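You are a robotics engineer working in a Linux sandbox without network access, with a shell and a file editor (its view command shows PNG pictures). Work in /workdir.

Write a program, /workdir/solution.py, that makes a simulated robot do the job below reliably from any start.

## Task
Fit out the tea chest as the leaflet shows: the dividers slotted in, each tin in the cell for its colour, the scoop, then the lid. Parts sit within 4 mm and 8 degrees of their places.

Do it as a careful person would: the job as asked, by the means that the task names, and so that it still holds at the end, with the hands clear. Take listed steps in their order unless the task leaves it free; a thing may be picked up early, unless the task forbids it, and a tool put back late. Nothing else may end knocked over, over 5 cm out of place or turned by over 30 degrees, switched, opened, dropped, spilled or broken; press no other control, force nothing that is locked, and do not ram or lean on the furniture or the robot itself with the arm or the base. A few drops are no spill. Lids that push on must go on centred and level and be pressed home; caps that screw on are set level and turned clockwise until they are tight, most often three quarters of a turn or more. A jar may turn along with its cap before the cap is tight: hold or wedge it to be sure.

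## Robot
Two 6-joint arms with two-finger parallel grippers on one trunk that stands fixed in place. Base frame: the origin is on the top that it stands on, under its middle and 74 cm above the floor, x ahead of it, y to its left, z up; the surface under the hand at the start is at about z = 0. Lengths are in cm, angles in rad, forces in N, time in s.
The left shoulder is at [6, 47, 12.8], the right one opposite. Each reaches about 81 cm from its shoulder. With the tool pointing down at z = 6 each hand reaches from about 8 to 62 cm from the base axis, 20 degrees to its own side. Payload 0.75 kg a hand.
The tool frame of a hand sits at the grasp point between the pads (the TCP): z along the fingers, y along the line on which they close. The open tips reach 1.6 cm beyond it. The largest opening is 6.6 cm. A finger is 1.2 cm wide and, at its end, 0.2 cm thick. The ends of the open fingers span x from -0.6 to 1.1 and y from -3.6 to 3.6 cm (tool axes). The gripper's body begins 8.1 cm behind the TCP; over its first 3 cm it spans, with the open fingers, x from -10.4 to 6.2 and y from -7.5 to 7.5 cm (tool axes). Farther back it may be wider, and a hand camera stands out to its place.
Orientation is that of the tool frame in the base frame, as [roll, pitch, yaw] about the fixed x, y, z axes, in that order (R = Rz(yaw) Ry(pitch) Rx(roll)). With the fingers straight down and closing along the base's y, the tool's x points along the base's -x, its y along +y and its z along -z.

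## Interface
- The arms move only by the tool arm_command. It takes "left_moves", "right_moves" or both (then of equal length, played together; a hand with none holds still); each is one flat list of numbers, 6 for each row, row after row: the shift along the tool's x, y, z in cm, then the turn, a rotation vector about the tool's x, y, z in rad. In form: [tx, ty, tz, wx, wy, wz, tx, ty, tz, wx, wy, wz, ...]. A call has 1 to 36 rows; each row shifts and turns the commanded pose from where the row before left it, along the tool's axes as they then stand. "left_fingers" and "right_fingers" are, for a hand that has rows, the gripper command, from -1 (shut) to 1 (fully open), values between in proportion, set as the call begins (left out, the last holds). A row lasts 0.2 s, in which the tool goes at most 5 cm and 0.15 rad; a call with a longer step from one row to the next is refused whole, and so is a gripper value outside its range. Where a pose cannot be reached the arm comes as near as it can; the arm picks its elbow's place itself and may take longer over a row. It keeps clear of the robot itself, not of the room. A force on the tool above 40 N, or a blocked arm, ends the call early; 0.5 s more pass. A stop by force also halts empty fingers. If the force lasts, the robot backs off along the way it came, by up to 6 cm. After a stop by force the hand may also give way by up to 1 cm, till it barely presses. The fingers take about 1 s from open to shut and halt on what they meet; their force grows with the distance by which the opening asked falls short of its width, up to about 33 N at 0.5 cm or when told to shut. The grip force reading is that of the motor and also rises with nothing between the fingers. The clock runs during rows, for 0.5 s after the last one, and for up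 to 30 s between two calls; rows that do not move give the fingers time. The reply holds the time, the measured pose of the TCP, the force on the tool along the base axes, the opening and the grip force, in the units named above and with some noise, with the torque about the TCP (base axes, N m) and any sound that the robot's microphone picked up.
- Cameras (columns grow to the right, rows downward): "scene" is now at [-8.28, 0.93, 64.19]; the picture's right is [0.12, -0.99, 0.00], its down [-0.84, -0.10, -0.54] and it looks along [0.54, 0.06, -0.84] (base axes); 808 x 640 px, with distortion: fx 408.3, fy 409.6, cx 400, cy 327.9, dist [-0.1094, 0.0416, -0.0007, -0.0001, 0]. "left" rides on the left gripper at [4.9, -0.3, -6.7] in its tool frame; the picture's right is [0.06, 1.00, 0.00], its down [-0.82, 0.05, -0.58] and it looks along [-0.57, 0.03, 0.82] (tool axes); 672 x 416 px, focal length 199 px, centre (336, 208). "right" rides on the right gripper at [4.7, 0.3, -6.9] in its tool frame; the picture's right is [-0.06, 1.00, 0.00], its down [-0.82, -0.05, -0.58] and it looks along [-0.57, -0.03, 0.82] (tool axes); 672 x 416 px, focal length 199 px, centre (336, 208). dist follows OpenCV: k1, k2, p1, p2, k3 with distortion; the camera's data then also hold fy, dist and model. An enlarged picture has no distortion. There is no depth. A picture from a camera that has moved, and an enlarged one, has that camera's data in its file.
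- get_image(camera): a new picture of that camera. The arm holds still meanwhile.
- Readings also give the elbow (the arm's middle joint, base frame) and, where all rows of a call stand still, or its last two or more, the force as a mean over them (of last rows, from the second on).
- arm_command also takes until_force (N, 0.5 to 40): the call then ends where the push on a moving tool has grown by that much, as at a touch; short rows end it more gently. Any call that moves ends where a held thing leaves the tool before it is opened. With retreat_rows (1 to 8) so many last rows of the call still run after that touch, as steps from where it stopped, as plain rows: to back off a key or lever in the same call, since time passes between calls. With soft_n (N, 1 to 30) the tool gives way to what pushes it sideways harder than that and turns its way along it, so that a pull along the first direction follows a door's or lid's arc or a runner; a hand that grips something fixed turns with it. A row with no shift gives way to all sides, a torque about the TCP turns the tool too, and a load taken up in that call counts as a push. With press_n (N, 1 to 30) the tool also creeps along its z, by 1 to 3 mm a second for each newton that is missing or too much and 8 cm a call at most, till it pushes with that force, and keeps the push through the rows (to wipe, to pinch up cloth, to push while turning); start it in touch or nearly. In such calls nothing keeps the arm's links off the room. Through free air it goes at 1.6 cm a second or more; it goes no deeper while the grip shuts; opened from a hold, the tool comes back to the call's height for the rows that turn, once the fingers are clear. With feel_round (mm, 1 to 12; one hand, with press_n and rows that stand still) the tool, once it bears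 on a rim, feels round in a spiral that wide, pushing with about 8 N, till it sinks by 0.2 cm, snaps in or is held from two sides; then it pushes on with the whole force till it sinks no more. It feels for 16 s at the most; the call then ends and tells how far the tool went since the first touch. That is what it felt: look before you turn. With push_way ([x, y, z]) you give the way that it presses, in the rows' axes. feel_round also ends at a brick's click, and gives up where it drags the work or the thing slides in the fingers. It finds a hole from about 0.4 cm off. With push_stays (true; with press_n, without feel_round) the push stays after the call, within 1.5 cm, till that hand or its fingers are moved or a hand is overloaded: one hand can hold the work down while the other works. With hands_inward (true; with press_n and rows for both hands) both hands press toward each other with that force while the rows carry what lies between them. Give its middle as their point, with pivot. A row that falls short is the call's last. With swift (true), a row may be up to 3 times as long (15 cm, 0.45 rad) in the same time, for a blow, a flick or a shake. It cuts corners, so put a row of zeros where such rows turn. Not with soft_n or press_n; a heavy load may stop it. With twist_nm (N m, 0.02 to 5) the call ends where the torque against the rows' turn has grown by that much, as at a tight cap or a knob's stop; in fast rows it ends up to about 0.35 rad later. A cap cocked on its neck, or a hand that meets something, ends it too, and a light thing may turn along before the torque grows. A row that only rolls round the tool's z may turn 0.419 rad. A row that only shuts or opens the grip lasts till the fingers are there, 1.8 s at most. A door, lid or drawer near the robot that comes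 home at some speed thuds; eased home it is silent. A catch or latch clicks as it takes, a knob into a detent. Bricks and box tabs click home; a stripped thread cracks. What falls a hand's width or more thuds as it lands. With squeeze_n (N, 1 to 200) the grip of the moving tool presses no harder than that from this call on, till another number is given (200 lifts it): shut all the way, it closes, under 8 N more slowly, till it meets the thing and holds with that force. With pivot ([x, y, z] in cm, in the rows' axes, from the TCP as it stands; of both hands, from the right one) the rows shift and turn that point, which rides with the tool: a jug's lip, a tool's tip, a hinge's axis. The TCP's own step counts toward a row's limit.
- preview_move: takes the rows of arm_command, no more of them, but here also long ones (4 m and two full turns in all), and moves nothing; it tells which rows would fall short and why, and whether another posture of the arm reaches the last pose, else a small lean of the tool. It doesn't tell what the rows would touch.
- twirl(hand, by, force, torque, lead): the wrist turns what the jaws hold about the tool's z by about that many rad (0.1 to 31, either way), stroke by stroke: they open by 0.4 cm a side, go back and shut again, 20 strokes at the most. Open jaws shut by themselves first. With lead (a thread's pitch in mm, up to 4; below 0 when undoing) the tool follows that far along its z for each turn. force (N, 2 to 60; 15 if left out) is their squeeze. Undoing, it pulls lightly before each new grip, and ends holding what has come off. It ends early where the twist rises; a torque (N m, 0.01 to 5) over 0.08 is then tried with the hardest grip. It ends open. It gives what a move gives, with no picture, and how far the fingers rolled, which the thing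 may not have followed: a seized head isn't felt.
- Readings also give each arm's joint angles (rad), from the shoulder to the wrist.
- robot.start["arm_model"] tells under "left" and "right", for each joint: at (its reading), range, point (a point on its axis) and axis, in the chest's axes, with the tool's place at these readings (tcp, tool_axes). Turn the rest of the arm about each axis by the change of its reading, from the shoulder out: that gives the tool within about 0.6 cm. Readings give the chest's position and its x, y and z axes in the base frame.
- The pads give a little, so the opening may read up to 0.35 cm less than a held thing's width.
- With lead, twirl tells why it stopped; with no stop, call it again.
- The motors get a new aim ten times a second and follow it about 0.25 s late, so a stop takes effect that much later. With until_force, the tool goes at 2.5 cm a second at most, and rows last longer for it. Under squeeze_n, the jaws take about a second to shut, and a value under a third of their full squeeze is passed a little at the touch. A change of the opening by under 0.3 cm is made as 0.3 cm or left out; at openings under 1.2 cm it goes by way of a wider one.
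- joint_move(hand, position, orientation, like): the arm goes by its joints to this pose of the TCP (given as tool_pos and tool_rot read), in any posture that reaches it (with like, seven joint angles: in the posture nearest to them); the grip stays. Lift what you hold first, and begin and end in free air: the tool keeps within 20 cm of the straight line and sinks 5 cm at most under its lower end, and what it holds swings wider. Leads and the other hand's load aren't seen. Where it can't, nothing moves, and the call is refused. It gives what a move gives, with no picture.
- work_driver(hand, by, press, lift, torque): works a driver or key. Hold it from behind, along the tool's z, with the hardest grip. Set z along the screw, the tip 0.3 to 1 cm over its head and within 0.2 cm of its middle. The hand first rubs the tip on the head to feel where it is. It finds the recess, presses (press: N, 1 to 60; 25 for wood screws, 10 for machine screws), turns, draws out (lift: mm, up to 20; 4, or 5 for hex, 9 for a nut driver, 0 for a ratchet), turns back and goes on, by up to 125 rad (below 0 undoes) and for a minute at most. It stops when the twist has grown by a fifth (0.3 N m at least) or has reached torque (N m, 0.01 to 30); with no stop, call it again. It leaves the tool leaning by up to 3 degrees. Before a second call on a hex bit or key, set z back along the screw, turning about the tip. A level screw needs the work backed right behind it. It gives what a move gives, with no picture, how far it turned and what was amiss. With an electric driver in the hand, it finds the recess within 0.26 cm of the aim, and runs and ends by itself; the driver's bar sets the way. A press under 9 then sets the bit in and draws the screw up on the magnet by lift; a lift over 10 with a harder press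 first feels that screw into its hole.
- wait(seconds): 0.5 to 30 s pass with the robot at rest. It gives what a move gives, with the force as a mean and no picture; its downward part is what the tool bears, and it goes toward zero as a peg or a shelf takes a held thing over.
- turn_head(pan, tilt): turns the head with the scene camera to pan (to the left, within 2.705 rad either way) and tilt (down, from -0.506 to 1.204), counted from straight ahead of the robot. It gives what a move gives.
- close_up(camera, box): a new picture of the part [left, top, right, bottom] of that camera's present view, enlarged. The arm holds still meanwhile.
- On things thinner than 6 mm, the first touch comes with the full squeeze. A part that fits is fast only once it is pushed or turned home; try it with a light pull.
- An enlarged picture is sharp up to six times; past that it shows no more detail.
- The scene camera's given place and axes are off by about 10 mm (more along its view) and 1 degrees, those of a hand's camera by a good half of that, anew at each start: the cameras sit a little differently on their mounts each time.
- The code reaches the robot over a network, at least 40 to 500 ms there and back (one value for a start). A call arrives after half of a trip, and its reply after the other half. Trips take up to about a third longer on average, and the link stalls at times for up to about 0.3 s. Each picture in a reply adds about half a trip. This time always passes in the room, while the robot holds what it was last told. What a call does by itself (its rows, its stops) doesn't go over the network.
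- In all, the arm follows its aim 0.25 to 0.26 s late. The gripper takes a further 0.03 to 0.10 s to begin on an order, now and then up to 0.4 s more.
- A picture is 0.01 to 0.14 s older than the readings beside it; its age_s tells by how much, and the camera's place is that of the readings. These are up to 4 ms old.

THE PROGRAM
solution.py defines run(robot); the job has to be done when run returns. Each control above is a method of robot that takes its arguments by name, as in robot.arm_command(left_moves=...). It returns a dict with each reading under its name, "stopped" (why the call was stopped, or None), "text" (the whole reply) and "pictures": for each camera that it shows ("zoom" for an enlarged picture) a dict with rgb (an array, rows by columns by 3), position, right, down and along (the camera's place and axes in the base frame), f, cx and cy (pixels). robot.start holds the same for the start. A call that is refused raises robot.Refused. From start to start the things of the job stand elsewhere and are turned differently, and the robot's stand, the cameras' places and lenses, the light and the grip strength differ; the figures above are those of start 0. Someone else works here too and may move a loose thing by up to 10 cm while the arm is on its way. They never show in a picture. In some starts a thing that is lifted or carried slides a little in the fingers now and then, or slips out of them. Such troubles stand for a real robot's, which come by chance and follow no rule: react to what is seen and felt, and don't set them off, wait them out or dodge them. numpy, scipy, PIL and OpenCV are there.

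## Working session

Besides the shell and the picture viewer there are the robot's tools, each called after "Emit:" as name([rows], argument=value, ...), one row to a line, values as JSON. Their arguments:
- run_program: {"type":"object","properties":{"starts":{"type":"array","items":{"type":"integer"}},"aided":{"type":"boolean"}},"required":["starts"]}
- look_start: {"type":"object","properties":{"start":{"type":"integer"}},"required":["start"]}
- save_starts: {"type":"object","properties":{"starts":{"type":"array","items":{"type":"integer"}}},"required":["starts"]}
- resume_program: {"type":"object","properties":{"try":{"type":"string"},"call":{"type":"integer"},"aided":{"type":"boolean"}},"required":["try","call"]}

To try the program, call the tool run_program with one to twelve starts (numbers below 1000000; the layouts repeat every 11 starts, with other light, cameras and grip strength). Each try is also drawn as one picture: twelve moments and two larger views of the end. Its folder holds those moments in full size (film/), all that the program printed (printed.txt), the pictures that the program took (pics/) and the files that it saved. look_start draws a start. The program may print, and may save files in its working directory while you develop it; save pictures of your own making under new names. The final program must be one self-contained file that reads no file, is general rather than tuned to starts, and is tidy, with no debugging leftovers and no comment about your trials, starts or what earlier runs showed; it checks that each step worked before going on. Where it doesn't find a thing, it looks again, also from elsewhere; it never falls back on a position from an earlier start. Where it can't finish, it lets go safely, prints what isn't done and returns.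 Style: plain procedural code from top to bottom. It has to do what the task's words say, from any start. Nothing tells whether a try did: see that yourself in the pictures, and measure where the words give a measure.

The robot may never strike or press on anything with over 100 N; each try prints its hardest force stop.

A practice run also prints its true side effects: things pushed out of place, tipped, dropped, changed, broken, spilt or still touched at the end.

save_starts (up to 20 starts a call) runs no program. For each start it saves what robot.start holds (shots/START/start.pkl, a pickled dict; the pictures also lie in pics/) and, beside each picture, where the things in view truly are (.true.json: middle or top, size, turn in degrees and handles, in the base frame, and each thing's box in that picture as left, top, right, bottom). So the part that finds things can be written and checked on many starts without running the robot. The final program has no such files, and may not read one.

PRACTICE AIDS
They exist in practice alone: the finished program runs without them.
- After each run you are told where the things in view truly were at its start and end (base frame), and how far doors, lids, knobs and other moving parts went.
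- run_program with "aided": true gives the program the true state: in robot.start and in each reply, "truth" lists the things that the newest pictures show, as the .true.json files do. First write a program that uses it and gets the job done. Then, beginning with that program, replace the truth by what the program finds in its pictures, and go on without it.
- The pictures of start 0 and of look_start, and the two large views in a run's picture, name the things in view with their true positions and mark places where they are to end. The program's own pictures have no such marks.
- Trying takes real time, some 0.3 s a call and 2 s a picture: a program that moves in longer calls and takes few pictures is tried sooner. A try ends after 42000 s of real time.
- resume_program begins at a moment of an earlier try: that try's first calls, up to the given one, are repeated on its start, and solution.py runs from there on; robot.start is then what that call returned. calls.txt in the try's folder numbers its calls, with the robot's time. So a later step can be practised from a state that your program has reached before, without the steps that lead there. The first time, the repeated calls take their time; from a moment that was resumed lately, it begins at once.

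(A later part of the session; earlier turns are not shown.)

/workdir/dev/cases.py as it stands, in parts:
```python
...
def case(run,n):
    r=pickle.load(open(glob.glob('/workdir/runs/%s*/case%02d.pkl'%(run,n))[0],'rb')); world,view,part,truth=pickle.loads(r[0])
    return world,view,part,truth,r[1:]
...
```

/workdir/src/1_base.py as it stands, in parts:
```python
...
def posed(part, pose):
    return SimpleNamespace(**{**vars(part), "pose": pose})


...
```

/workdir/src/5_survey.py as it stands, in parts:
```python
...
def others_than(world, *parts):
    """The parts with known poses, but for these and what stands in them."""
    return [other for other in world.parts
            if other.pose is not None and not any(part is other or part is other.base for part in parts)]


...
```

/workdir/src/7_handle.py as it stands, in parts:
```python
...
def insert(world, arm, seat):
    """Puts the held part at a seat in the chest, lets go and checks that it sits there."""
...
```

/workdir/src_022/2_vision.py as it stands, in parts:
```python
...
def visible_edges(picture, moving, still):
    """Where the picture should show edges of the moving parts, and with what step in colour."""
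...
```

```bash
cd /workdir && cat src/4_arm.py src/3_search.py
```

```text
# ---------------------------------------------------------------- the arms

JOINTS = [0, 1, 3, 4, 5, 6]
FRICTION = np.array([0.0045, 0.0045, 0.0093, 0.0035, 0.0028, 0.005])  # how far each joint trails its command
BACK_OFF = np.array([0.015, 0.02, 0.025, 0.02, 0.02, 0.025])  # enough to reverse each joint for certain
OPEN = 6.6
WALL_Y = -60.0  # the wall beside the right arm
SAFE_LEVEL = 9.0  # above everything that stands on the table


def new_arm(robot, name):
    """offset, fix and eye come from calibration; drift is the last correction seen against the chest."""
    model, origin = robot.start["arm_model"][name], np.array(robot.start["chest position"])
    tool = frame(Rotation.from_matrix(np.array(model["tool_axes"]).T).as_matrix(), model["tcp"] + origin)
    arm = SimpleNamespace(robot=robot, name=name, tool=tool, home=np.array(model["at"])[JOINTS],
                          axes=unit(np.array(model["axis"])[JOINTS]), points=np.array(model["point"])[JOINTS] + origin,
                          limits=np.array(model["range"])[JOINTS].T, offset=np.zeros(6), fix=at(0.26, 0, -0.2),
                          drift=np.eye(4), bias=np.zeros(6), way=np.zeros(6), held=None, grip=None, width=0.0,
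                          sure=False, parked=False, post=None)
    note(arm, robot.start)
    arm.mount = inv(arm.read) @ new_picture(robot.start["pictures"][name]).pose
    arm.eye = inv(arm.fix) @ arm.mount
    note(arm, robot.joint_move(hand=name, position=robot.start[name + "_tool_pos"],
                               orientation=robot.start[name + "_tool_rot"]), arm.read)
    return arm


def chain(arm, q):
    """The tool's pose, and each joint's axis and place, at these joint angles."""
    moved, axes, points = np.eye(4), [], []
    for axis, point, angle in zip(arm.axes, arm.points, q - arm.home):
        axes.append(moved[:3, :3] @ axis)
        points.append(moved[:3, :3] @ point + moved[:3, 3])
        turn = rot(axis * angle)
        moved = moved @ frame(turn, point - turn @ point)
    return moved @ arm.tool, np.array(axes), np.array(points)


def solve(arm, pose, q=None):
    """Joint angles for a pose of the tool, from q or from an elbow-up posture; None if there are none."""
    wrist = apply(pose @ inv(arm.tool), arm.points[4]) - arm.points[1]
    if norm(wrist) > norm(arm.points[2] - arm.points[1]) + norm(arm.points[4] - arm.points[2]):
        return None
    if q is None:
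        q = np.array([arm.axes[0, 2] * np.arctan2(wrist[1], wrist[0]), 0.1, 1.4, 0, 1.6, 0])
        now, axes, _ = chain(arm, q)
        between = now[:3, :3].T @ pose[:3, :3]
        q[5] = axes[5] @ now[:3, 2] * np.arctan2(between[1, 0] - between[0, 1], between[0, 0] + between[1, 1])
    for _ in range(40):
        now, axes, points = chain(arm, q)
        error = np.r_[pose[:3, 3] - now[:3, 3], 20 * turn_of(pose[:3, :3] @ now[:3, :3].T)]
        if norm(error) < 2e-3:
            return q
        slopes = np.hstack([np.cross(axes, now[:3, 3] - points), 20 * axes])
        step = np.linalg.solve(slopes @ slopes.T + 0.01 * np.eye(6), slopes @ error)
        q = q + step * min(1, 0.4 / np.abs(step).max())
    return None


def hand_pose(arm, q=None):
    """Where the fingers truly are at these readings."""
    return arm.drift @ chain(arm, (arm.q if q is None else q) + arm.offset)[0] @ arm.fix


def joints_for(arm, pose, near=None, bend=0.2):
    """The readings that put the fingers at a pose with the elbow bent at least so far, or None."""
    q = solve(arm, inv(arm.drift) @ pose @ inv(arm.fix), near)
    if q is None:
        return None
    q = q - arm.offset
    within = (q > arm.limits[0] + 0.06).all() and (q < arm.limits[1] - 0.06).all()
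    return q if within and q[2] > bend and q[4] > 0.3 else None


def need_joints(arm, pose, near=None):
    q = joints_for(arm, pose, near)
    if q is None:
        raise Trouble("the %s hand cannot reach %s" % (arm.name, pose[:3, 3].round(1)))
    return q


def note(arm, reply, command=None):
    """Takes in a reply's readings. A stop leaves the command at the measured pose."""
    turn = Rotation.from_euler("xyz", reply[arm.name + "_tool_rot"]).as_matrix()
    arm.read, arm.gap = frame(turn, reply[arm.name + "_tool_pos"]), reply[arm.name + "_finger_gap"]
    q = solve(arm, arm.read, np.array(reply[arm.name + "_joint angles"])[JOINTS])
    arm.q = np.array(reply[arm.name + "_joint angles"])[JOINTS] if q is None else q
    arm.command = command
    if command is None or reply["stopped"]:
        arm.command, arm.aim, arm.way = arm.read, arm.q, np.zeros(6)
    DBG.t = reply["time_s"]; arm.reply = reply  #DBG


def send(arm, poses, opening=None):
    """Commands the tool through these poses, one row each unless a step is too long."""
    steps, last = [], arm.command
    for pose in poses:
        change = change_of(inv(last) @ pose)
        count = int(max(norm(change[:3]) / 4.5, norm(change[3:]) / 0.14)) + 1
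        steps += [last @ twist(change * (i + 1) / count) for i in range(count)]
        last = pose
    for first in range(0, len(steps), 36):
        part = steps[first:first + 36]
        rows = np.ravel([change_of(inv(a) @ b) for a, b in zip([arm.command] + part, part)])
        order = {arm.name + "_moves": rows.round(7).tolist()}
        if opening is not None and first == 0:
            order[arm.name + "_fingers"] = float(np.clip(2 * opening / OPEN - 1, -1, 1))
        reply = arm.robot.arm_command(**order)
        note(arm, reply, part[-1])
        if reply["stopped"]:
            raise Trouble(reply["stopped"])


def set_fingers(arm, opening):
    send(arm, [arm.command], opening)


def lead(arm, q):
    """The command that brings the joints to q: beyond it by their sag, and by friction the way they turn."""
    arm.way = np.clip(arm.way + (q - arm.aim) / 0.0015, -1, 1)
    arm.aim, arm.parked = q, False
    lever = norm((apply(chain(arm, q)[0], [0, 0, -12]) - arm.points[1])[:2])
    shoulder = 0.0005 * (lever - 8.5) * np.eye(6)[1]
    return q + arm.bias - shoulder - 0.0097 * np.eye(6)[2] + (FRICTION + 0.47 * shoulder) * arm.way


def follow(arm, path, opening=None):
    """Runs through joint angles, a row each."""
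    send(arm, [chain(arm, lead(arm, q))[0] for q in [*path, path[-1]]], opening)


def glide(arm, q):
    """Goes a short way through free air by the joints, which ends more exactly than rows do."""
    command = lead(arm, q)
    pose = chain(arm, command)[0]
    try:
        reply = arm.robot.joint_move(hand=arm.name, position=pose[:3, 3].tolist(), like=np.insert(command, 2, 0).tolist(),
                                     orientation=Rotation.from_matrix(pose[:3, :3]).as_euler("xyz").tolist())
    except arm.robot.Refused:
        dbg('  glide refused')  #DBG
        follow(arm, eased(arm, arm.q, q))
        return
    note(arm, reply, pose)
    if reply["stopped"]:
        raise Trouble(reply["stopped"])


def eased(arm, start, end):
    poses = [chain(arm, q)[0] for q in np.linspace(start, end, 5)]
    changes = np.array([change_of(inv(a) @ b) for a, b in zip(poses, poses[1:])])
    count = int(max(norm(changes[:, :3]).sum() / 2.6, norm(changes[:, 3:]).sum() / 0.09)) + 2
    return [start + (end - start) * (1 - np.cos(np.pi * (i + 1) / count)) / 2 for i in range(count)]


def slide(arm, goal, step=0.5):
    """Moves the fingers along a straight line."""
    start, path = hand_pose(arm, arm.aim), [arm.aim]
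    change = change_of(inv(start) @ goal)
    count = int(max(norm(change[:3]) / step, norm(change[3:]) / 0.05)) + 1
    for i in range(count):
        path.append(need_joints(arm, start @ twist(change * (i + 1) / count), path[-1]))
    follow(arm, path[1:])


def lift(arm, height, step=0.4):
    """Goes straight up, or down, from where the hand was last sent."""
    slide(arm, at(z=height) @ hand_pose(arm, arm.aim), step)


def settle(arm, goal, run=0.0):
    """Comes down on a pose with every joint turning one known way, and learns by how much it missed.

    The last run cm of the way are straight down.
    """
    q = need_joints(arm, goal, arm.q)
    above = need_joints(arm, at(z=run) @ goal, q)
    rise = 4 * (above - need_joints(arm, at(z=run - 0.5) @ goal, q))
    rise /= max(1, np.abs(rise).max() / 0.08)
    if hand_pose(arm)[2, 3] < goal[2, 3] + run - 0.5:
        glide(arm, need_joints(arm, at(z=goal[2, 3] + run - hand_pose(arm)[2, 3]) @ hand_pose(arm), q))
    glide(arm, above + np.where(rise < -0.004, -1, 1) * np.maximum(np.abs(rise), BACK_OFF))
    for stop in (above, q) if run else (q,):
        glide(arm, stop)
    miss = norm((hand_pose(arm) - goal)[:3, 3])
    if miss < 0.7:
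        arm.bias = arm.bias + (0.85 if miss > 0.15 else 0.5) * (q - arm.q)


def arm_hulls(arm):
    """Convex pieces that together cover the arm (base frame)."""
    hand, points = hand_pose(arm), chain(arm, arm.q + arm.offset)[2]
    cube = grid(*[(-1, 1)] * 3)
    ball = np.vstack([cube * 0.68, np.eye(3), -np.eye(3)])
    links = [np.vstack([points[1] + 6 * ball, points[2] + 9 * ball]),
             np.vstack([points[2] + 6 * ball, points[4] + 4.5 * ball]),
             np.vstack([points[4] + 5.5 * ball, apply(hand, [0, 0, -12]) + 4.5 * ball]),
             np.vstack([points[1] * [1, 1, 0] + 12 * ball * [1, 1, 0.1], points[1] + 6 * ball])]
    return [apply(hand, piece) for piece in hand_shapes(arm.gap)] + links


def hand_points(gap):
    """Points on the fingers, and on the rest of the hand (tool frame)."""
    heights = (-0.1, 0.6, 1.3, 1.8, 2.4, 3.3, 4.4, 5.5, 6.3)
    fingers = np.vstack([finger_points(gap, side, heights) for side in (1, -1)])
    fingers[:, 0] += 0.3 * np.sign(fingers[:, 0]) * (fingers[:, 2] < 0.5)
    fingers = np.vstack([fingers, np.unique(fingers * [0, 1, 1], axis=0)])
    body = np.vstack([grid((-2.4, 2.4), (-gap / 2 - 3, gap / 2 + 3), (-5.5,)), grid((3.3, 6.3), (-1.5, 1.5), (-5.5,)),
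                      grid((-3.5, 3.5), (-7.5, -3, 3, 7.5), (-8.1, -12)), grid((-10.4, -7), (-3.5, 3.5), (-8.1, -13, -18))])
    return fingers, body


def room_around(world, points, ignore=()):
    """The least distance from the points to the table, the wall and everything that stands there."""
    least = min(points[:, 2].min(), points[:, 1].min() - WALL_Y)
    for part in world.fixtures + world.parts:
        if part.pose is not None and not any(part is other for other in ignore):
            local = apply(inv(part.pose), points)
            near = norm(local - np.clip(local, *part.bounds)) < least
            if near.any():
                least = min(least, distance(part, points[near]).min())
    return least


def room_for(world, arm, q, gap, ignore=()):
    """The room that the fingers have, and the room that the rest of the arm has."""
    hand, (_, axes, points) = hand_pose(arm, q), chain(arm, q + arm.offset)
    corner = points[1] + rot(-0.2 * axes[1]) @ (points[2] - points[1])
    fingers, body = (room_around(world, apply(hand, some), ignore) for some in hand_points(gap))
    forearm = room_around(world, np.linspace(points[2], points[4], 7), ignore) - 4.5
    return fingers, min(body, forearm, corner[1] - 6.5 - WALL_Y)


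def carried_points(arm):
    """Points on the fingertips and on what they hold (tool frame)."""
    points = hand_points(arm.gap)[0][:4]
    if arm.held is not None:
        spread = [np.linspace(low, high, int((high - low) / 3) + 2) for low, high in arm.held.bounds.T]
        points = np.vstack([points, apply(arm.grip, grid(*spread))])
    return points


def raised(arm, q, level):
    """Joint angles above q at which all that the hand carries is over level; drawn in if need be."""
    pose = hand_pose(arm, q)
    rise = max(level - apply(pose, carried_points(arm))[:, 2].min(), 0)
    inward = unit((arm.points[1] - pose[:3, 3]) * [1, 1, 0])
    for pull in (0, 0.5, 1, 2, 3, 5, 8):
        above = joints_for(arm, at(*inward[:2] * pull, rise) @ pose, q, 0.3)
        if above is not None:
            return above
    return q


def other_arm(world, arm):
    return world.arms[arm is world.arms[0]]


def travel(world, arm, goal, opening=None):
    """Goes up, across and down to a pose."""
    other = other_arm(world, arm)
    world = SimpleNamespace(parts=world.parts, fixtures=world.fixtures + [posed(hand_part(other.gap), hand_pose(other))])
    arm.drift, arm.bias, arm.sure = np.eye(4), np.zeros(6), False
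    end, carried, routes = need_joints(arm, goal), carried_points(arm), []
    for level, swing in [(SAFE_LEVEL + extra, swing) for swing in (0, 1) for extra in (0, 2, 5, 9)]:
        stops = [raised(arm, arm.q, level), raised(arm, end, level)]
        if swing:
            middle = np.mean(stops, 0)
            stops.insert(1, np.array([middle[0], 0.0, 1.55, 0, 1.6, middle[5]]))
        room = 9.0
        for q in np.vstack([np.linspace(a, b, 11)[1:-1] for a, b in zip(stops, stops[1:])]):
            points = apply(hand_pose(arm, q), carried)
            room = min(room, *room_for(world, arm, q, OPEN, [arm.held]), room_around(world, points, [arm.held]),
                       points[:, 2].min() - SAFE_LEVEL + 2)
        routes.append((room, stops))
        if room > 1.2:
            break
    room, stops = max(routes, key=lambda route: route[0])
    if room < 1.2: dbg('   route room', room)  #DBG
    if room < 0:
        raise Trouble("the %s hand has no free way to %s" % (arm.name, goal[:3, 3].round(1)))
    stops = [arm.q, *stops, end]
    legs = [eased(arm, a, b) for a, b in zip(stops, stops[1:]) if np.abs(b - a).max() > 2e-3]
    follow(arm, sum(legs, []) or [end], opening)


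def park(world, arms):
    """Brings arms to their own sides, out of the way and with their cameras toward the chest."""
    for arm in arms:
        if not arm.parked:
            side = np.sign(arm.points[1][1])
            travel(world, arm, downward(31, 2.5 + 47.5 * side, 29, -1.5 * side), OPEN if arm.held is None else None)
            arm.parked, arm.post = True, None
# ---------------------------------------------------------------- finding things on the table

CELL = 0.4
TABLE_X, TABLE_Y = np.arange(-6, 72, CELL), np.arange(-56, 70, CELL)


def from_above(picture, image, height, outside=0):
    """The image as a map of the level plane at this height."""
    pixels = project(picture, grid(TABLE_X, TABLE_Y, (height,)))
    return sample(image, pixels.reshape(len(TABLE_X), len(TABLE_Y), 2), outside)


def table_tone(picture):
    seen = from_above(picture, 1 - picture.blind, 0) > 0
    return np.median(from_above(picture, picture.tones, 0)[seen], axis=0)


def likeness(tones, colour, latitude=1.0):
    """How well each pixel's tones, taken against the table's, suit a colour (0 to 1)."""
    light, hue = COLOURS[colour][0], np.array(COLOURS[colour][1:])
    if norm(hue) == 0:
        return (np.clip(tones[..., 0] / light, 0, 1.3) * np.exp(-(norm(tones[..., 1:]) / 0.22) ** 4)).astype(np.float32)
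    strength = tones[..., 1:] @ unit(hue) / norm(hue)
    angle = np.arctan2(tones[..., 1:] @ [hue[1], -hue[0]], tones[..., 1:] @ hue)
    miss = (angle / 0.3) ** 4 + (np.log(np.maximum(strength, 1e-3)) / 0.7) ** 4 + ((tones[..., 0] - light) / 1.1) ** 4
    return np.exp(-miss / latitude ** 4).astype(np.float32)


def find_leaflet(picture, tones):
    """The leaflet: a white board that leans back behind the work. None if there is none."""
    leaflet = new_part("leaflet", "leaflet", "white", [box((0, 0.3), (-21.2, 21.2), (0, 30))])
    lean, places = rot([0, 0.49, 0]), grid(np.arange(42, 68), np.arange(-35, 36), (0,))
    inside = grid((0,), np.linspace(-20, 20, 15), np.linspace(1.5, 28.5, 10))
    outside = np.vstack([grid((0,), (-23.5, 23.5), np.linspace(1, 29, 10)), grid((0,), np.linspace(-20, 20, 10), (-2, 33))])
    white = np.clip(tones[..., 0] - norm(tones[..., 1:]), 0, 0.5).astype(np.float32)
    score = [sample(white, project(picture, places[:, None] + points @ lean.T)).mean(1) for points in (inside, outside)]
    pose = frame(lean, places[np.argmax(score[0] - score[1])])
    motion, quality = fit([picture], [posed(leaflet, pose)], [], pose, np.array([1, 1, 1, 0.02, 0.03, 0.06]))
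    dbg('leaflet', dbg_pose(motion @ pose), quality, np.max(score[0] - score[1]))  #DBG
    return posed(leaflet, motion @ pose) if quality > 0.4 or np.max(score[0] - score[1]) > 0.1 else None


def candidates(picture, match, hidden, parts, count):
    """The likeliest shifts and turns about the vertical of a group of parts that stands at the origin."""
    corners = np.vstack([corners_of(part, part.pose) for part in parts])
    top, span = corners[:, 2].max(), norm(corners[:, :2]).max() + 3
    steps = np.arange(-int(span / CELL), int(span / CELL) + 1) * CELL
    levels = []
    upright_tin = parts[0].kind == "tin" and top > 6
    for height in (1.5, 5.8) if upright_tin else (1.4,) if parts[0].kind == "lid" else (min(0.6, top / 2), top / 2):
        gaps = np.min([distance(part, grid(steps, steps, (height,))) for part in parts], 0)
        inside = (gaps < 0.1).reshape(len(steps), len(steps))
        away = cv2.distanceTransform((~inside).astype(np.uint8), cv2.DIST_L2, 3) * CELL
        ring = (away > 1) & (away < 2.8)
        seen = from_above(picture, (1 - hidden).astype(np.float32), height)
        levels.append((inside / inside.sum(), ring / ring.sum(), from_above(picture, match, height) * seen, seen))
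    yaws = np.arange(0, 2 * np.pi, 7 if upright_tin else np.pi / 30)
    scores = np.zeros((len(yaws), len(TABLE_X), len(TABLE_Y)), np.float32)
    for score, yaw in zip(scores, yaws):
        turn = cv2.getRotationMatrix2D((len(steps) // 2,) * 2, np.degrees(yaw), 1)
        for inside, ring, value, seen in levels:
            kernel = cv2.warpAffine(inside - ring, turn, inside.shape)
            score += cv2.filter2D(value, -1, kernel, borderType=cv2.BORDER_CONSTANT) / len(levels)
    best, found = scores.max(0), []
    best[(TABLE_X < 1) | (TABLE_X > 66)] = -1
    for _ in range(count):
        i, j = np.unravel_index(best.argmax(), best.shape)
        if best[i, j] > 0.12:
            found.append(at(TABLE_X[i], TABLE_Y[j], 0, yaws[scores[:, i, j].argmax()]))
        cv2.circle(best, (int(j), int(i)), int(4 / CELL), -1, -1)
    return found


def coverage(picture, match, parts, others):
    """How much better the parts' pixels match than those around, how well they match, and the share in view."""
    corners = project(picture, np.vstack([corners_of(part, part.pose) for part in parts]))
    margin = 0.5 * picture.focal / norm(parts[0].pose[:3, 3] - picture.pose[:3, 3])
    pixels = grid(*np.linspace(corners.min(0) - margin, corners.max(0) + margin, 40).T)
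    eye, rays = picture.pose[:3, 3], rays_of(picture, pixels)
    inside, owner = cast(parts, eye, rays)[2] >= 0, cast(parts + others, eye, rays)[2]
    seen = (owner < len(parts)) & (sample(picture.blind, pixels[None], 1)[0] == 0)
    values = sample(match, pixels[None])[0]
    within, around = (values[seen & side].mean() if (seen & side).any() else 0.0 for side in (inside, ~inside))
    return within - around, within, (seen & inside).sum() / max(inside.sum(), 1)


def notch_contrast(picture, pose, end):
    """How strongly one end of the long divider shows a notch."""
    side = np.sign(apply(inv(pose), picture.pose[:3, 3])[1])
    points = grid(end * np.linspace(8.6, 10.5, 20), (0.2 * side,), (0.5, 0.8, 1.1))
    tones = sample(picture.tones, project(picture, apply(pose, points)).reshape(20, 3, 2)).mean(1)
    return np.sort(norm(tones - np.median(tones, axis=0)))[-3]
```

```bash
cd /workdir && cat src/5_survey.py src/dbg.py dev/script.py dev/cases.py dev/t_plan.py
```

```text
# ---------------------------------------------------------------- keeping track of the parts

HEAD_PANS, HEAD_TILT = (0.15, 0.6, -0.4), 1.0


def new_world(robot):
    """All parts, not yet found. fixtures: what else the arms keep clear of; before: the view before this step."""
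    world = SimpleNamespace(robot=robot, arms=[new_arm(robot, name) for name in ("left", "right")],
                            lenses=robot.start["pictures"], head=np.eye(4), scene_fix=np.eye(4), pan=None,
                            calibrated=False, before=None, tries=0)
    world.chest, world.stand, world.rest = (new_part(kind, kind) for kind in ("chest", "stand", "rest"))
    world.shorts = [new_part("short divider", "short") for _ in STAND_SLOTS]
    world.long = new_part("long divider", "long")
    world.scoop, world.lid = new_part("scoop", "scoop", "brown"), new_part("lid", "lid")
    world.tins = [new_part(colour + " tin", "tin", colour) for colour in CELLS]
    for divider, y in zip(world.shorts, STAND_SLOTS):
        divider.base, divider.seat = world.stand, at(0, y, 1.2)
    world.long.base, world.long.seat = world.rest, at(-0.25, 0, 1.2)
    world.parts = [world.chest, world.stand, world.rest, world.lid, world.scoop, *world.tins, *world.shorts, world.long]
    solids = [cylinder(0, 0, 5.5, (0, 2)), cylinder(0, 0, 3.2, (0, 30))]
    for arm in world.arms:
        x, y = arm.points[1][:2]
        solids += [cylinder(x, y, 11.3, (0, 1)), cylinder(x, y, 6.5, (0, 14)), box((x - 22, x), (y - 6, y + 6), (0, 4))]
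    world.fixtures = [posed(new_part("robot", "robot", "black", solids), at())]
    return world


def group_at(world, part, pose):
    """The part and what stands in it, as they would be with the part at this pose."""
    return [posed(part, pose)] + [posed(other, pose @ other.seat) for other in world.parts if other.base is part]


def set_pose(world, part, pose):
    part.pose = pose
    for other in world.parts:
        if other.base is part:
            other.pose = None if pose is None else pose @ other.seat


def others_than(world, *parts):
    """The parts with known poses, but for these and what stands in them."""
    return [other for other in world.parts
            if other.pose is not None and not any(part is other or part is other.base for part in parts)]


def enlarged(world, camera, pose, around):
    """The view of a camera that stands at pose, or the part of it around some points."""
    lens = world.lenses[camera]
    size = np.array(lens["rgb"].shape[1::-1])
    low, high = np.zeros(2), size
    if around is not None:
        matrix = np.array([[lens["f"], 0, lens["cx"]], [0, lens.get("fy", lens["f"]), lens["cy"]], [0, 0, 1]])
        pixels = cv2.projectPoints(apply(inv(pose), around), np.zeros(3), np.zeros(3), matrix,
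                                   np.array(lens.get("dist", np.zeros(5)), float))[0][:, 0]
        half = np.minimum(np.maximum(np.ptp(pixels, axis=0) / 2 + 0.03 * lens["f"], size / 10), size / 2)
        middle = np.clip((pixels.min(0) + pixels.max(0)) / 2, half, size - half)
        low, high = middle - half, middle + half
    return new_picture(world.robot.close_up(camera=camera, box=[int(v) for v in (*low, *high)])["pictures"]["zoom"])


def scene_picture(world, around=None):
    picture = enlarged(world, "scene", world.head @ world.scene_fix, around)
    world.head, picture.pose = picture.pose, picture.pose @ world.scene_fix
    for hull in sum([arm_hulls(arm) for arm in world.arms], []):
        paint(picture, picture.blind, hull, 0.3 * picture.focal / 60)
    return picture


def hand_picture(world, arm):
    picture = new_picture(world.robot.get_image(camera=arm.name)["pictures"][arm.name])
    q = solve(arm, picture.pose @ inv(arm.mount), arm.q)
    arm.q = arm.q if q is None else q
    picture.pose = hand_pose(arm) @ arm.eye
    for hull in finger_hulls(arm.gap):
        paint(picture, picture.blind, apply(hand_pose(arm), hull), 2)
    return picture


def side_picture(world, arm, around):
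    """What a parked hand's camera sees of the other hand's work."""
    pose = hand_pose(arm) @ arm.eye if arm.post is None else arm.post
    picture = enlarged(world, arm.name, pose, around)
    picture.pose = pose
    for hull in arm_hulls(other_arm(world, arm)) + [apply(pose @ inv(arm.eye), hull) for hull in finger_hulls(arm.gap)]:
        paint(picture, picture.blind, hull, picture.focal / 300)
    return picture


def find(world, view, part):
    """Looks for a part that stands upright on the table and, if it is there, measures it enlarged."""
    picture, others, hidden = view.picture, others_than(world), view.picture.blind.copy()
    for other in others + world.fixtures:
        for shape, (low, high) in other.solids:
            corners = grid(*zip(low, high))
            if shape == "cylinder":
                middle = (low + high) / 2 * [1, 1, 0]
                corners = np.vstack([apply(at(*middle, yaw), (corners - middle) * [0.75, 0.75, 1]) for yaw in (0, 0.79)])
            paint(picture, hidden, apply(other.pose, corners), 1)
    match, tries = likeness(view.tones, part.colour), []
    doubt = np.array([1, 1, 0.2, 0, 0, 0.06 * (part.kind != "tin")])
    if part.kind == "chest" and not world.calibrated:
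        doubt = np.array([1, 1, 1.5, 0.015, 0.015, 0.06])
    for pose in candidates(picture, match, hidden, group_at(world, part, at()), 6):
        pose = pose @ at(yaw=np.pi * (part.kind == "chest" and pose[0, 0] < 0))
        motion, quality = fit([picture], group_at(world, part, pose), others, pose, doubt, (1, 0.3))
        cover = coverage(picture, match * (1 - hidden), group_at(world, part, motion @ pose), others)[0]
        tries.append((quality * np.clip(cover, 0, 0.5), motion @ pose))
        dbg('  try', part.name, pose[:2, 3], 'q %.2f cover %.2f' % (quality, cover))  #DBG
        if quality > 0.85 and cover > 0.45:
            break
    tries.sort(key=lambda one: -one[0])
    closer = []
    for score, pose in tries[:3]:
        if score > max(0.15, 0.75 * tries[0][0]):
            zoom = view.zoom(np.vstack([corners_of(one, one.pose) for one in group_at(world, part, pose)]))
            motion, quality = fit([zoom], group_at(world, part, pose), others, pose, doubt * 0.5)
            closer.append((quality * score ** 0.5, quality, motion @ pose, zoom))
    _, quality, pose, zoom = max(closer, key=lambda one: one[0], default=(0, 0, None, None))
    dbg('found' if quality > 0.3 else 'NOT found', part.name, pose is None or dbg_pose(pose), '%.2f/%.2f' % (tries[0][0] if tries else 0, quality))  #DBG
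    if quality < 0.3:
        return
    set_pose(world, part, on_table(pose) if world.calibrated else pose)
    if part.kind == "rest" and world.long.base is part:
        dbg('  notches', notch_contrast(zoom, world.long.pose, 1), notch_contrast(zoom, world.long.pose, -1))  #DBG
        if notch_contrast(zoom, world.long.pose, 1) > notch_contrast(zoom, world.long.pose, -1):
            set_pose(world, part, part.pose @ at(yaw=np.pi))


def whole_view(world, arm=None):
    """All that the scene camera sees, or a parked hand's camera; zoom gives a part of it enlarged."""
    def zoom(around):
        return scene_picture(world, around) if arm is None else side_picture(world, arm, around)

    picture = zoom(None)
    return SimpleNamespace(picture=picture, tones=picture.tones - table_tone(picture), zoom=zoom,
                           usual=arm is None and world.pan == HEAD_PANS[0])


def look_toward(world, pan):
    if pan != world.pan:
        world.robot.turn_head(pan=pan, tilt=HEAD_TILT)
        world.pan = pan
        scene_picture(world)


def all_views(world):
    """Views of the table, one by one: ahead, with the head turned, and from the parked hands."""
    for pan in HEAD_PANS:
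        look_toward(world, pan)
        yield whole_view(world)
    for arm in world.arms if world.calibrated else ():
        if world.chest.pose is not None:
            register_parked(world, arm)
        yield whole_view(world, arm)


def survey(world, parts):
    """Finds these parts with the arms parked, and looks from elsewhere for any that do not show."""
    park(world, world.arms)
    for part in parts:
        set_pose(world, part, None)
        part.base, part.askew = None, False
    for view in all_views(world):
        if len(world.fixtures) == 1 and view.usual:
            world.fixtures += filter(None, [find_leaflet(view.picture, view.tones)])
        for part in parts:
            if part.pose is None and part.kind in TURNS and world.before is not None and world.chest.pose is not None:
                search(world, view, part)
            if part.pose is None and part.kind not in ("short", "long"):
                find(world, view, part)
        if all(part.pose is not None for part in parts):
            break
    look_toward(world, HEAD_PANS[0])


def change_in(world, picture):
    """How the usual view differs from what it was before this step, and how surely (0 to 1)."""
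    change = picture.tones - world.before.tones
    change -= np.median(change, axis=(0, 1))
    size = norm(cv2.GaussianBlur(change, (0, 0), 0.7))
    return change, np.clip(size / (3 * np.median(size) + 0.02) - 0.5, 0, 1)


def stays(world, part):
    """Whether a part still stands about where it did; follows it if it has shifted a little."""
    group, about = group_at(world, part, part.pose), at(*middle_of(part, part.pose)[:2, 3])
    zoom = scene_picture(world, np.vstack([corners_of(one, one.pose) for one in group]))
    doubt = np.array([0.7, 0.7, 0.03, 0.001, 0.001, 0.02 if part is world.chest else 0.06 * (part.kind != "tin")])
    motion, quality = fit([zoom], group, others_than(world, part), about, doubt)
    if quality > 0.45 and norm(corners_of(part, motion @ part.pose) - corners_of(part, part.pose)).max() > 0.4:
        x, y, _, _, _, yaw = change_of(inv(about) @ motion @ about)
        set_pose(world, part, about @ at(x, y, 0, yaw) @ inv(about) @ part.pose)
        dbg('  shifted', part.name, x, y, yaw)  #DBG
    return quality > (0.3 if part is world.chest else 0.45)


def take_stock(world, doubtful):
    """Finds these parts anew, and all others that are not where they were; gives the view that showed it."""
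    park(world, world.arms)
    look_toward(world, HEAD_PANS[0])
    view, missing = whole_view(world), []
    changed = None if world.before is None else change_in(world, view.picture)[1]
    for part in world.parts:
        if any(arm.held is part for arm in world.arms):
            continue
        if any(part is other for other in doubtful) or part.base is None and part.pose is None:
            missing.append(part)
        elif part.base is None and not part.askew:
            scene = group_at(world, part, part.pose), others_than(world, part)
            cover, _, seen = coverage(view.picture, likeness(view.tones, part.colour), *scene)
            stirred = part is world.chest or changed is not None and coverage(view.picture, changed, *scene)[1] > 0.4
            if seen > 0.6 and cover < 0.15 and part is not world.chest or stirred and not stays(world, part):
                missing.append(part)
    if missing:
        dbg('  displaced', [part.name for part in missing])  #DBG
        survey(world, missing)
    return view


def registration(world, picture, spreads):
    """The correction to a far camera's pose that makes it see the chest where the hands know it to be."""
    chest = world.chest
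    motion, quality = fit([picture], [chest], [part for part in others_than(world) if part is not chest],
                          chest.pose, np.array([1.5, 1.5, 1.5, 0.015, 0.015, 0.02]), spreads)
    if quality < 0.35:
        raise Trouble("a camera does not see the chest clearly")
    return inv(motion)


def register_scene(world, spreads):
    zoom = scene_picture(world, corners_of(world.chest, world.chest.pose))
    world.scene_fix = inv(world.head) @ registration(world, zoom, spreads) @ zoom.pose


def register_parked(world, arm):
    """Readies a parked hand's camera to watch the chest from the side."""
    if arm.post is None:
        zoom = side_picture(world, arm, corners_of(world.chest, world.chest.pose))
        arm.post = registration(world, zoom, (1, 1, 0.3, 0.1)) @ zoom.pose


# Views of the chest for calibration: ahead of it, to the arm's side, height, turn inward and lean.
VIEWS = ((-1, 6, 15, 0.0, 0.0), (-7, 7, 13, -0.2, 0.4), (-3, 3, 12, 0.7, 0.25), (0, 13, 12, 1.6, 0.35),
         (2, 13, 16, 1.1, -0.15), (-3, 9, 12, 0.3, -0.15), (-9, 15, 15, 0.5, 0.1))


def gather_views(world, arm):
    """Pictures of the chest from several poses of the hand, each with its joint readings."""
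    side, views = np.sign(arm.points[1][1]), []
    for ahead, aside, height, turn, lean in VIEWS:
        x, y = world.chest.pose[:2, 3]
        poses = [downward(x + ahead, y + side * (aside + more), height, -side * turn, lean) for more in range(0, 16, 2)]
        for pose in poses:
            q = joints_for(arm, pose, bend=0.6)
            if q is not None and min(room_for(world, arm, q, OPEN)) > 3:
                travel(world, arm, pose, OPEN)
                views.append(SimpleNamespace(arm=arm, picture=hand_picture(world, arm), q=arm.q))
                break
    park(world, [arm])
    if len(views) < 4:
        raise Trouble("the %s hand cannot get a view of the chest" % arm.name)
    arm.eye, contrast = fit_fingers([view.picture for view in views], OPEN, arm.eye)
    dbg(arm.name, 'eye', arm.eye[:3, 3], 'contrast %.2f' % contrast)  #DBG
    if contrast < 0.3:
        raise Trouble("the %s camera does not show its fingers" % arm.name)
    for view in views:
        view.picture.pose, view.picture.blind = arm.eye, 0 * view.picture.blind
        for hull in finger_hulls(OPEN):
            paint(view.picture, view.picture.blind, hull, 3)
    return views


def calibrate(world):
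    """Finds each arm's joint offsets, and the chest's true place, from views of the chest."""
    chest, views = world.chest, gather_views(world, world.arms[0]) + gather_views(world, world.arms[1])
    guess, fix = on_table(chest.pose), world.arms[0].fix
    doubt = np.array([2, 2, 0.03] + 2 * ([0.02] * 3 + [0.05] * 3 + [0.12] * 3 + [0.012] * 3))

    def adopt(state):
        values = state * doubt
        chest.pose = guess @ at(*values[:2], 0, values[2])
        for arm, own in zip(world.arms, values[3:].reshape(2, 12)):
            arm.offset, arm.fix = own[:6], fix @ twist(own[6:])

    def misses(state, good):
        adopt(state)
        errors = [change_of(inv(hand_pose(view.arm, view.q)) @ chest.pose @ view.hand) for view in good]
        return np.r_[np.ravel(errors / np.repeat([0.08, 0.004], 3)), state]

    state = np.zeros(len(doubt))
    adopt(state)
    for reach, spreads in (((1.3, 0.055), (1, 1, 0.3, 0.1)), ((0.4, 0.015), (1, 0.3))):
        for view in views:
            hand = hand_pose(view.arm, view.q)
            view.picture.pose = hand @ view.arm.eye
            motion, view.quality = fit([view.picture], [chest], [], hand, np.repeat(reach, 3), spreads)
            view.hand = inv(motion @ chest.pose) @ hand
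        good = [view for view in views if view.quality > 0.5]
        if any(sum(view.arm is arm for view in good) < 2 for arm in world.arms):
            raise Trouble("the hand cameras do not see the chest clearly")
        state = least_squares(misses, state, args=(good,), loss="soft_l1").x
        adopt(state)
        dbg('calib', len(good), dbg_pose(chest.pose), 'rms', misses(state, good)[:6 * len(good)].reshape(-1, 6).std(0) * np.repeat([0.08, 0.23], 3))  #DBG
    for arm in world.arms: dbg(arm.name, 'offset', np.degrees(arm.offset), 'fix', dbg_pose(arm.fix))  #DBG
    world.calibrated = True
    register_scene(world, (1, 1, 0.3, 0.1))
    register_scene(world, (0.1,))
import pickle, time, os, zlib, warnings; warnings.simplefilter('ignore', UserWarning)
np.set_printoptions(precision=2, suppress=True, linewidth=200)
DBG = SimpleNamespace(n=0, last=None, save=True, robot=None, t=0.0, keep=[])
DBG.save = 'runs' in os.getcwd(); DBG.log = open('log.txt', 'w') if DBG.save else None
def dbg(*a): print('%5.0f' % DBG.t, *a, file=DBG.log, flush=True)
def dbg_draw(views, found):
    out = []; k = 0
    for e in views:
        im = e.picture.rgb.copy(); b = e.picture.blind > 0
        im[b] = im[b] * 0.7 + np.array([0, 0, 45])
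        for q, g in zip(e.pixels, found[k:]): cv2.circle(im, (int(q[0] * 16), int(q[1] * 16)), 15, (0, 255, 0) if g else (255, 0, 0), -1, cv2.LINE_AA, 4)
        k += len(e.pixels); out.append(im)
    h = max(i.shape[0] for i in out)
    return np.hstack([np.pad(i, ((0, h - i.shape[0]), (0, 0), (0, 0))) for i in out])
def dbg_fit(moving, views, found, change):
    DBG.n += 1; DBG.last = dbg_draw(views, found); name = moving[0].name.replace(' ', '_')
    if DBG.save:
        cv2.imwrite('f%03d_%s.jpg' % (DBG.n, name), DBG.last[..., ::-1], [1, 88])
        dbg('   fit', DBG.n, name, 'q %.2f n %d' % (np.mean(found), len(found)), change[:3], np.degrees(change[3:]))
def dbg_pose(T):
    e = np.degrees(Rotation.from_matrix(T[:3, :3]).as_euler('xyz'))
    return '(%.2f %.2f %.2f | %.1f %.1f %.1f)' % (*T[:3, 3], *e)
def dbg_save(world, k):
    DBG.k = k
    if k > DBG.stop: raise Trouble('debug stop')
    robot = world.robot; t = robot.wait(seconds=0.5)['time_s']
    for o in [world] + world.arms: o.robot = None
    pickle.dump((world, k, t), open('state%02d.pkl' % k, 'wb'))
    for o in [world] + world.arms: o.robot = robot
def dbg_resume(robot, fresh):
    dbg_script(robot)
    if robot.start['time_s'] < 1: return fresh, 0
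    world, k, t = pickle.load(open('/workdir/resume.pkl', 'rb'))
    for o in [world] + world.arms: o.robot = robot
    for p in world.parts:
        f = new_part(p.name, p.kind, p.colour); p.solids, p.bounds = f.solids, f.bounds
        for key, v in vars(f).items(): vars(p).setdefault(key, v)
    return world, k
def dbg_keep(pictures, moving, still, about, doubt, spreads):
    if not DBG.save: return
    ps = [dict(key=int(p.rgb.astype(int).sum()), pose=p.pose, focal=p.focal, centre=p.centre, blind=zlib.compress(p.blind.tobytes(), 1)) for p in pictures]
    slim = lambda parts: [(p.name, p.kind, p.colour, p.pose) for p in parts]
    with open('fits.pkl', 'ab') as f: pickle.dump((DBG.n + 1, ps, slim(moving), slim(still), about, doubt, spreads), f)

def dbg_truth(world, part):
    r = world.robot.get_image(camera='scene')
    for t in r.get('truth') or []:
        if all(w in t['name'] for w in part.name.split()) and (part.pose is None or part.kind != 'short' or norm(middle_of(part, part.pose)[:3, 3] - t['centre']) < 3): dbg('  TRUTH', t['name'], t['centre'], t.get('yaw'), t.get('tilt'))

DBG.drops = {}; DBG.stop = 99; DBG.case = 0; DBG.k = 0
def dbg_script(robot):
    DBG.rng = np.random.default_rng(int(robot.start['pictures']['scene']['rgb'].astype(int).sum()))
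    exec(open('/workdir/dev/script.py').read(), dict(DBG=DBG, np=np, rng=DBG.rng)); dbg('DROPS', DBG.drops)
def dbg_drop(world, arm, seat, phase):
    if DBG.drops.get(DBG.k) != phase: return
    DBG.drops[DBG.k] = None; part = arm.held; rng = DBG.rng
    if phase == 'travel':
        goal = at(z=FREE[part.kind] + 1.5 - seat[2, 3]) @ world.chest.pose @ seat @ inv(arm.grip)
        a, b = raised(arm, arm.q, SAFE_LEVEL), raised(arm, need_joints(arm, goal), SAFE_LEVEL); path = eased(arm, a, b)
        i = int(len(path) * rng.uniform(0.15, 0.8)); follow(arm, eased(arm, arm.q, a) + path[:i]); rest = path[i:i + 3]
    else: rest = [arm.aim]
    if phase != 'mouth' and rng.random() < 0.6:
        q = joints_for(arm, hand_pose(arm, arm.aim) @ twist(np.r_[0, 0, 0, rng.normal(size=3) * 0.12]), arm.aim)
        if q is not None: follow(arm, [q]); rest = [r + q - rest[0] for r in rest]
    follow(arm, rest, arm.gap + 1.0); set_fingers(arm, 0)
    raise Trouble('scripted drop of the %s in %s' % (part.name, phase))
def dbg_case(world, view, part, evidence, guesses, score):
    DBG.case += 1
    if not DBG.save: return
    robot = world.robot; truth = [t for t in robot.get_image(camera='scene').get('truth') or [] if all(w in t['name'] for w in part.name.split())]
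    for o in [world] + world.arms: o.robot = None
    slim = SimpleNamespace(**{**vars(view), 'zoom': None}); DBG.blob = pickle.dumps((world, slim, part, truth))
    for o in [world] + world.arms: o.robot = robot
    pickle.dump((DBG.blob, None), open('case%02d.pkl' % DBG.case, 'wb'))
    dbg('CASE', DBG.case, part.name, [(dbg_pose(middle_of(part, g)), round(float(score(g)), 2)) for g in guesses[:1]])
def dbg_case_end(world, pictures, part, quality):
    if not DBG.save: return
    pickle.dump((DBG.blob, pictures, part.pose, world.chest.pose), open('case%02d.pkl' % DBG.case, 'wb'))
ks = list(rng.choice(4, 2, replace=False)) + list(5 + rng.choice(8, 3, replace=False)) + [k for k in (4, 13, 14) if rng.random() < 0.5]
DBG.drops = {int(k): str(rng.choice(['travel', 'travel', 'hover', 'hover', 'mouth'])) for k in ks}
import sys,warnings; warnings.simplefilter('ignore'); sys.path.insert(0,'/workdir/dev')
from lib import *
def case(run,n):
    r=pickle.load(open(glob.glob('/workdir/runs/%s*/case%02d.pkl'%(run,n))[0],'rb')); world,view,part,truth=pickle.loads(r[0])
    return world,view,part,truth,r[1:]
def around(pic,point,half=60,size=300):
    c=project(pic,np.array(point,float)); s=size/(2*half); M=np.array([[s,0,size/2-s*c[0]],[0,s,size/2-s*c[1]]])
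    return lambda im: cv2.warpAffine(im,M,(size,size),flags=cv2.INTER_LINEAR)
def grey(v): return np.dstack([np.clip(v*255,0,255).astype(np.uint8)]*3)
def tilt_of(p,pose): return np.degrees(np.arccos(np.clip(pose[2,2],-1,1)))
def stage1(run,n,top=7):
    w,v,p,t,_=case(run,n); w.fixtures[0]=posed(new_part('robot','robot','black',[s for s in w.fixtures[0].solids if s[1][1,2]<40]),at())
    t0=time.time(); e=evidence_for(w,v,p); sh=shape_of(p); poses=likely_poses(w,e,p,sh)
    def sc(pose): m=middle_of(p,pose)[None]; return pose_scores(e,sh,m[:,:3,:3],m[:,:3,3])[0]
    poses=sorted(poses[:top]+[b.pose@s for b,s in seats_for(w,p)],key=sc,reverse=True)
    known=[middle_of(o,o.pose)[:3,3] for o in w.parts if o is not p and o.kind==p.kind and o.pose is not None]
    t=[x for x in t if not any(norm(k-x['centre'])<1.2 for k in known)]
    if not t: print(run,n,p.name,'no truth'); return w,v,p,e,poses,None
    c=np.array(t[0]['centre'])+np.r_[w.chest.pose[:2,3]-[30.5,5*round(w.chest.pose[1,3]/5)],0]
    print(run[-7:],n,p.name[:9],c,t[0]['tilt'],'|',' '.join('%.2f:%.1f/%.0f'%(sc(g),norm(middle_of(p,g)[:3,3]-c),tilt_of(p,g)) for g in poses[:top]),'%.0fs'%(time.time()-t0))
    return w,v,p,e,poses,c
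import sys; sys.path.insert(0,'/workdir/dev')
from lib import *
import time
def load(run,k):
    world=pickle.load(open(glob.glob('/workdir/runs/%s*/state%02d.pkl'%(run,k))[0],'rb'))[0]
    world.stand,world.rest=world.parts[1:3]; world.tries=0
    for p in world.parts: p.askew=False; p.was=None
    return world
def show(world,part,seat,tag):
    t=time.time()
    try:
        m=plan(world,part,seat); print(tag,m.picker.name,m.placer.name,'%.2f'%m.cost,dbg_pose(m.grasp.hold),m.grasp.opening,dbg_pose(m.meeting) if m.picker is not m.placer else '',dbg_pose(m.spot),'%.1fs'%(time.time()-t))
    except Trouble as e: print(tag,e,'%.1fs'%(time.time()-t))
if __name__=='__main__':
  for run in ('022_start34','022_start36'):
    w=load(run,2); p=w.shorts[2]; show(w,p,at(0,GROOVES[2],FLOOR),'normal'); p.base=None
    for x,y,yaw,roll in ((33,-26,0.3,1.57),(18,-17,2,-1.57),(48,-16,1,1.57)):
        p.pose=levelled(p,at(x,y,0,yaw)@twist([0,0,0,roll,0,0])); show(w,p,at(0,GROOVES[2],FLOOR),'flat')
    w=load(run,11); p=[t for t in w.tins if t.colour=='white'][0]; show(w,p,at(*CELLS['white'],FLOOR),'normal')
    for x,y,yaw,roll in ((33,26,0.3,1.57),(18,17,2,-1.57),(48,16,1,3.14)):
        p.pose=levelled(p,at(x,y,0,yaw)@twist([0,0,0,0,roll,0])); show(w,p,at(*CELLS['white'],FLOOR),'lying')
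```

```bash
cd /workdir && cat > dev/v1.py <<'E'
import sys; sys.path.insert(0,'/workdir/dev')
from cases import *
out=[]
for run,n in (('024_start38',1),('024_start38',2),('024_start38',3),('024_start39',1)):
    w,v,p,t,rest=case(run,n); print(run,n,[(x['centre'],x['yaw'],x['tilt']) for x in t])
    pics,pose,ch=rest
    im=pics[0].rgb.copy()
    for e in [visible_edges(pics[0],[posed(p,pose)],others_than(w,p))]:
        for q in e.pixels: cv2.circle(im,(int(q[0]),int(q[1])),2,(255,0,0),-1)
    out.append(cv2.resize(im,(480,380),interpolation=cv2.INTER_AREA))
cv2.imwrite('/tmp/v.png',np.vstack([np.hstack(out[:2]),np.hstack(out[2:])])[...,::-1])
E
python3 dev/v1.py
```

```text
024_start38 1 [([41.5, -13.4, 2.9], 21.0, 0), ([43.0, -17.6, 2.9], 21.0, 0), ([46.9, -18.1, 2.1], 20.0, 115), ([30.6, 17.8, 2.7], 0.0, 0)]
024_start38 2 [([41.2, -11.9, 2.9], 18.0, 0), ([42.5, -16.0, 2.9], 17.0, 0), ([46.3, -16.9, 2.1], 17.0, 115), ([30.6, 17.8, 2.7], 0.0, 0)]
024_start38 3 [([41.2, -11.9, 2.9], 18.0, 0), ([42.5, -16.0, 2.9], 17.0, 0), ([46.3, -16.9, 2.1], 17.0, 115), ([30.6, 17.8, 2.7], 0.0, 0)]
024_start39 1 [([30.6, 7.7, 2.7], 0.0, 0), ([40.4, 0.5, 0.2], -68.0, 90), ([44.7, -32.4, 2.9], 7.0, 0), ([45.2, -36.8, 2.9], 7.0, 0)]
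```

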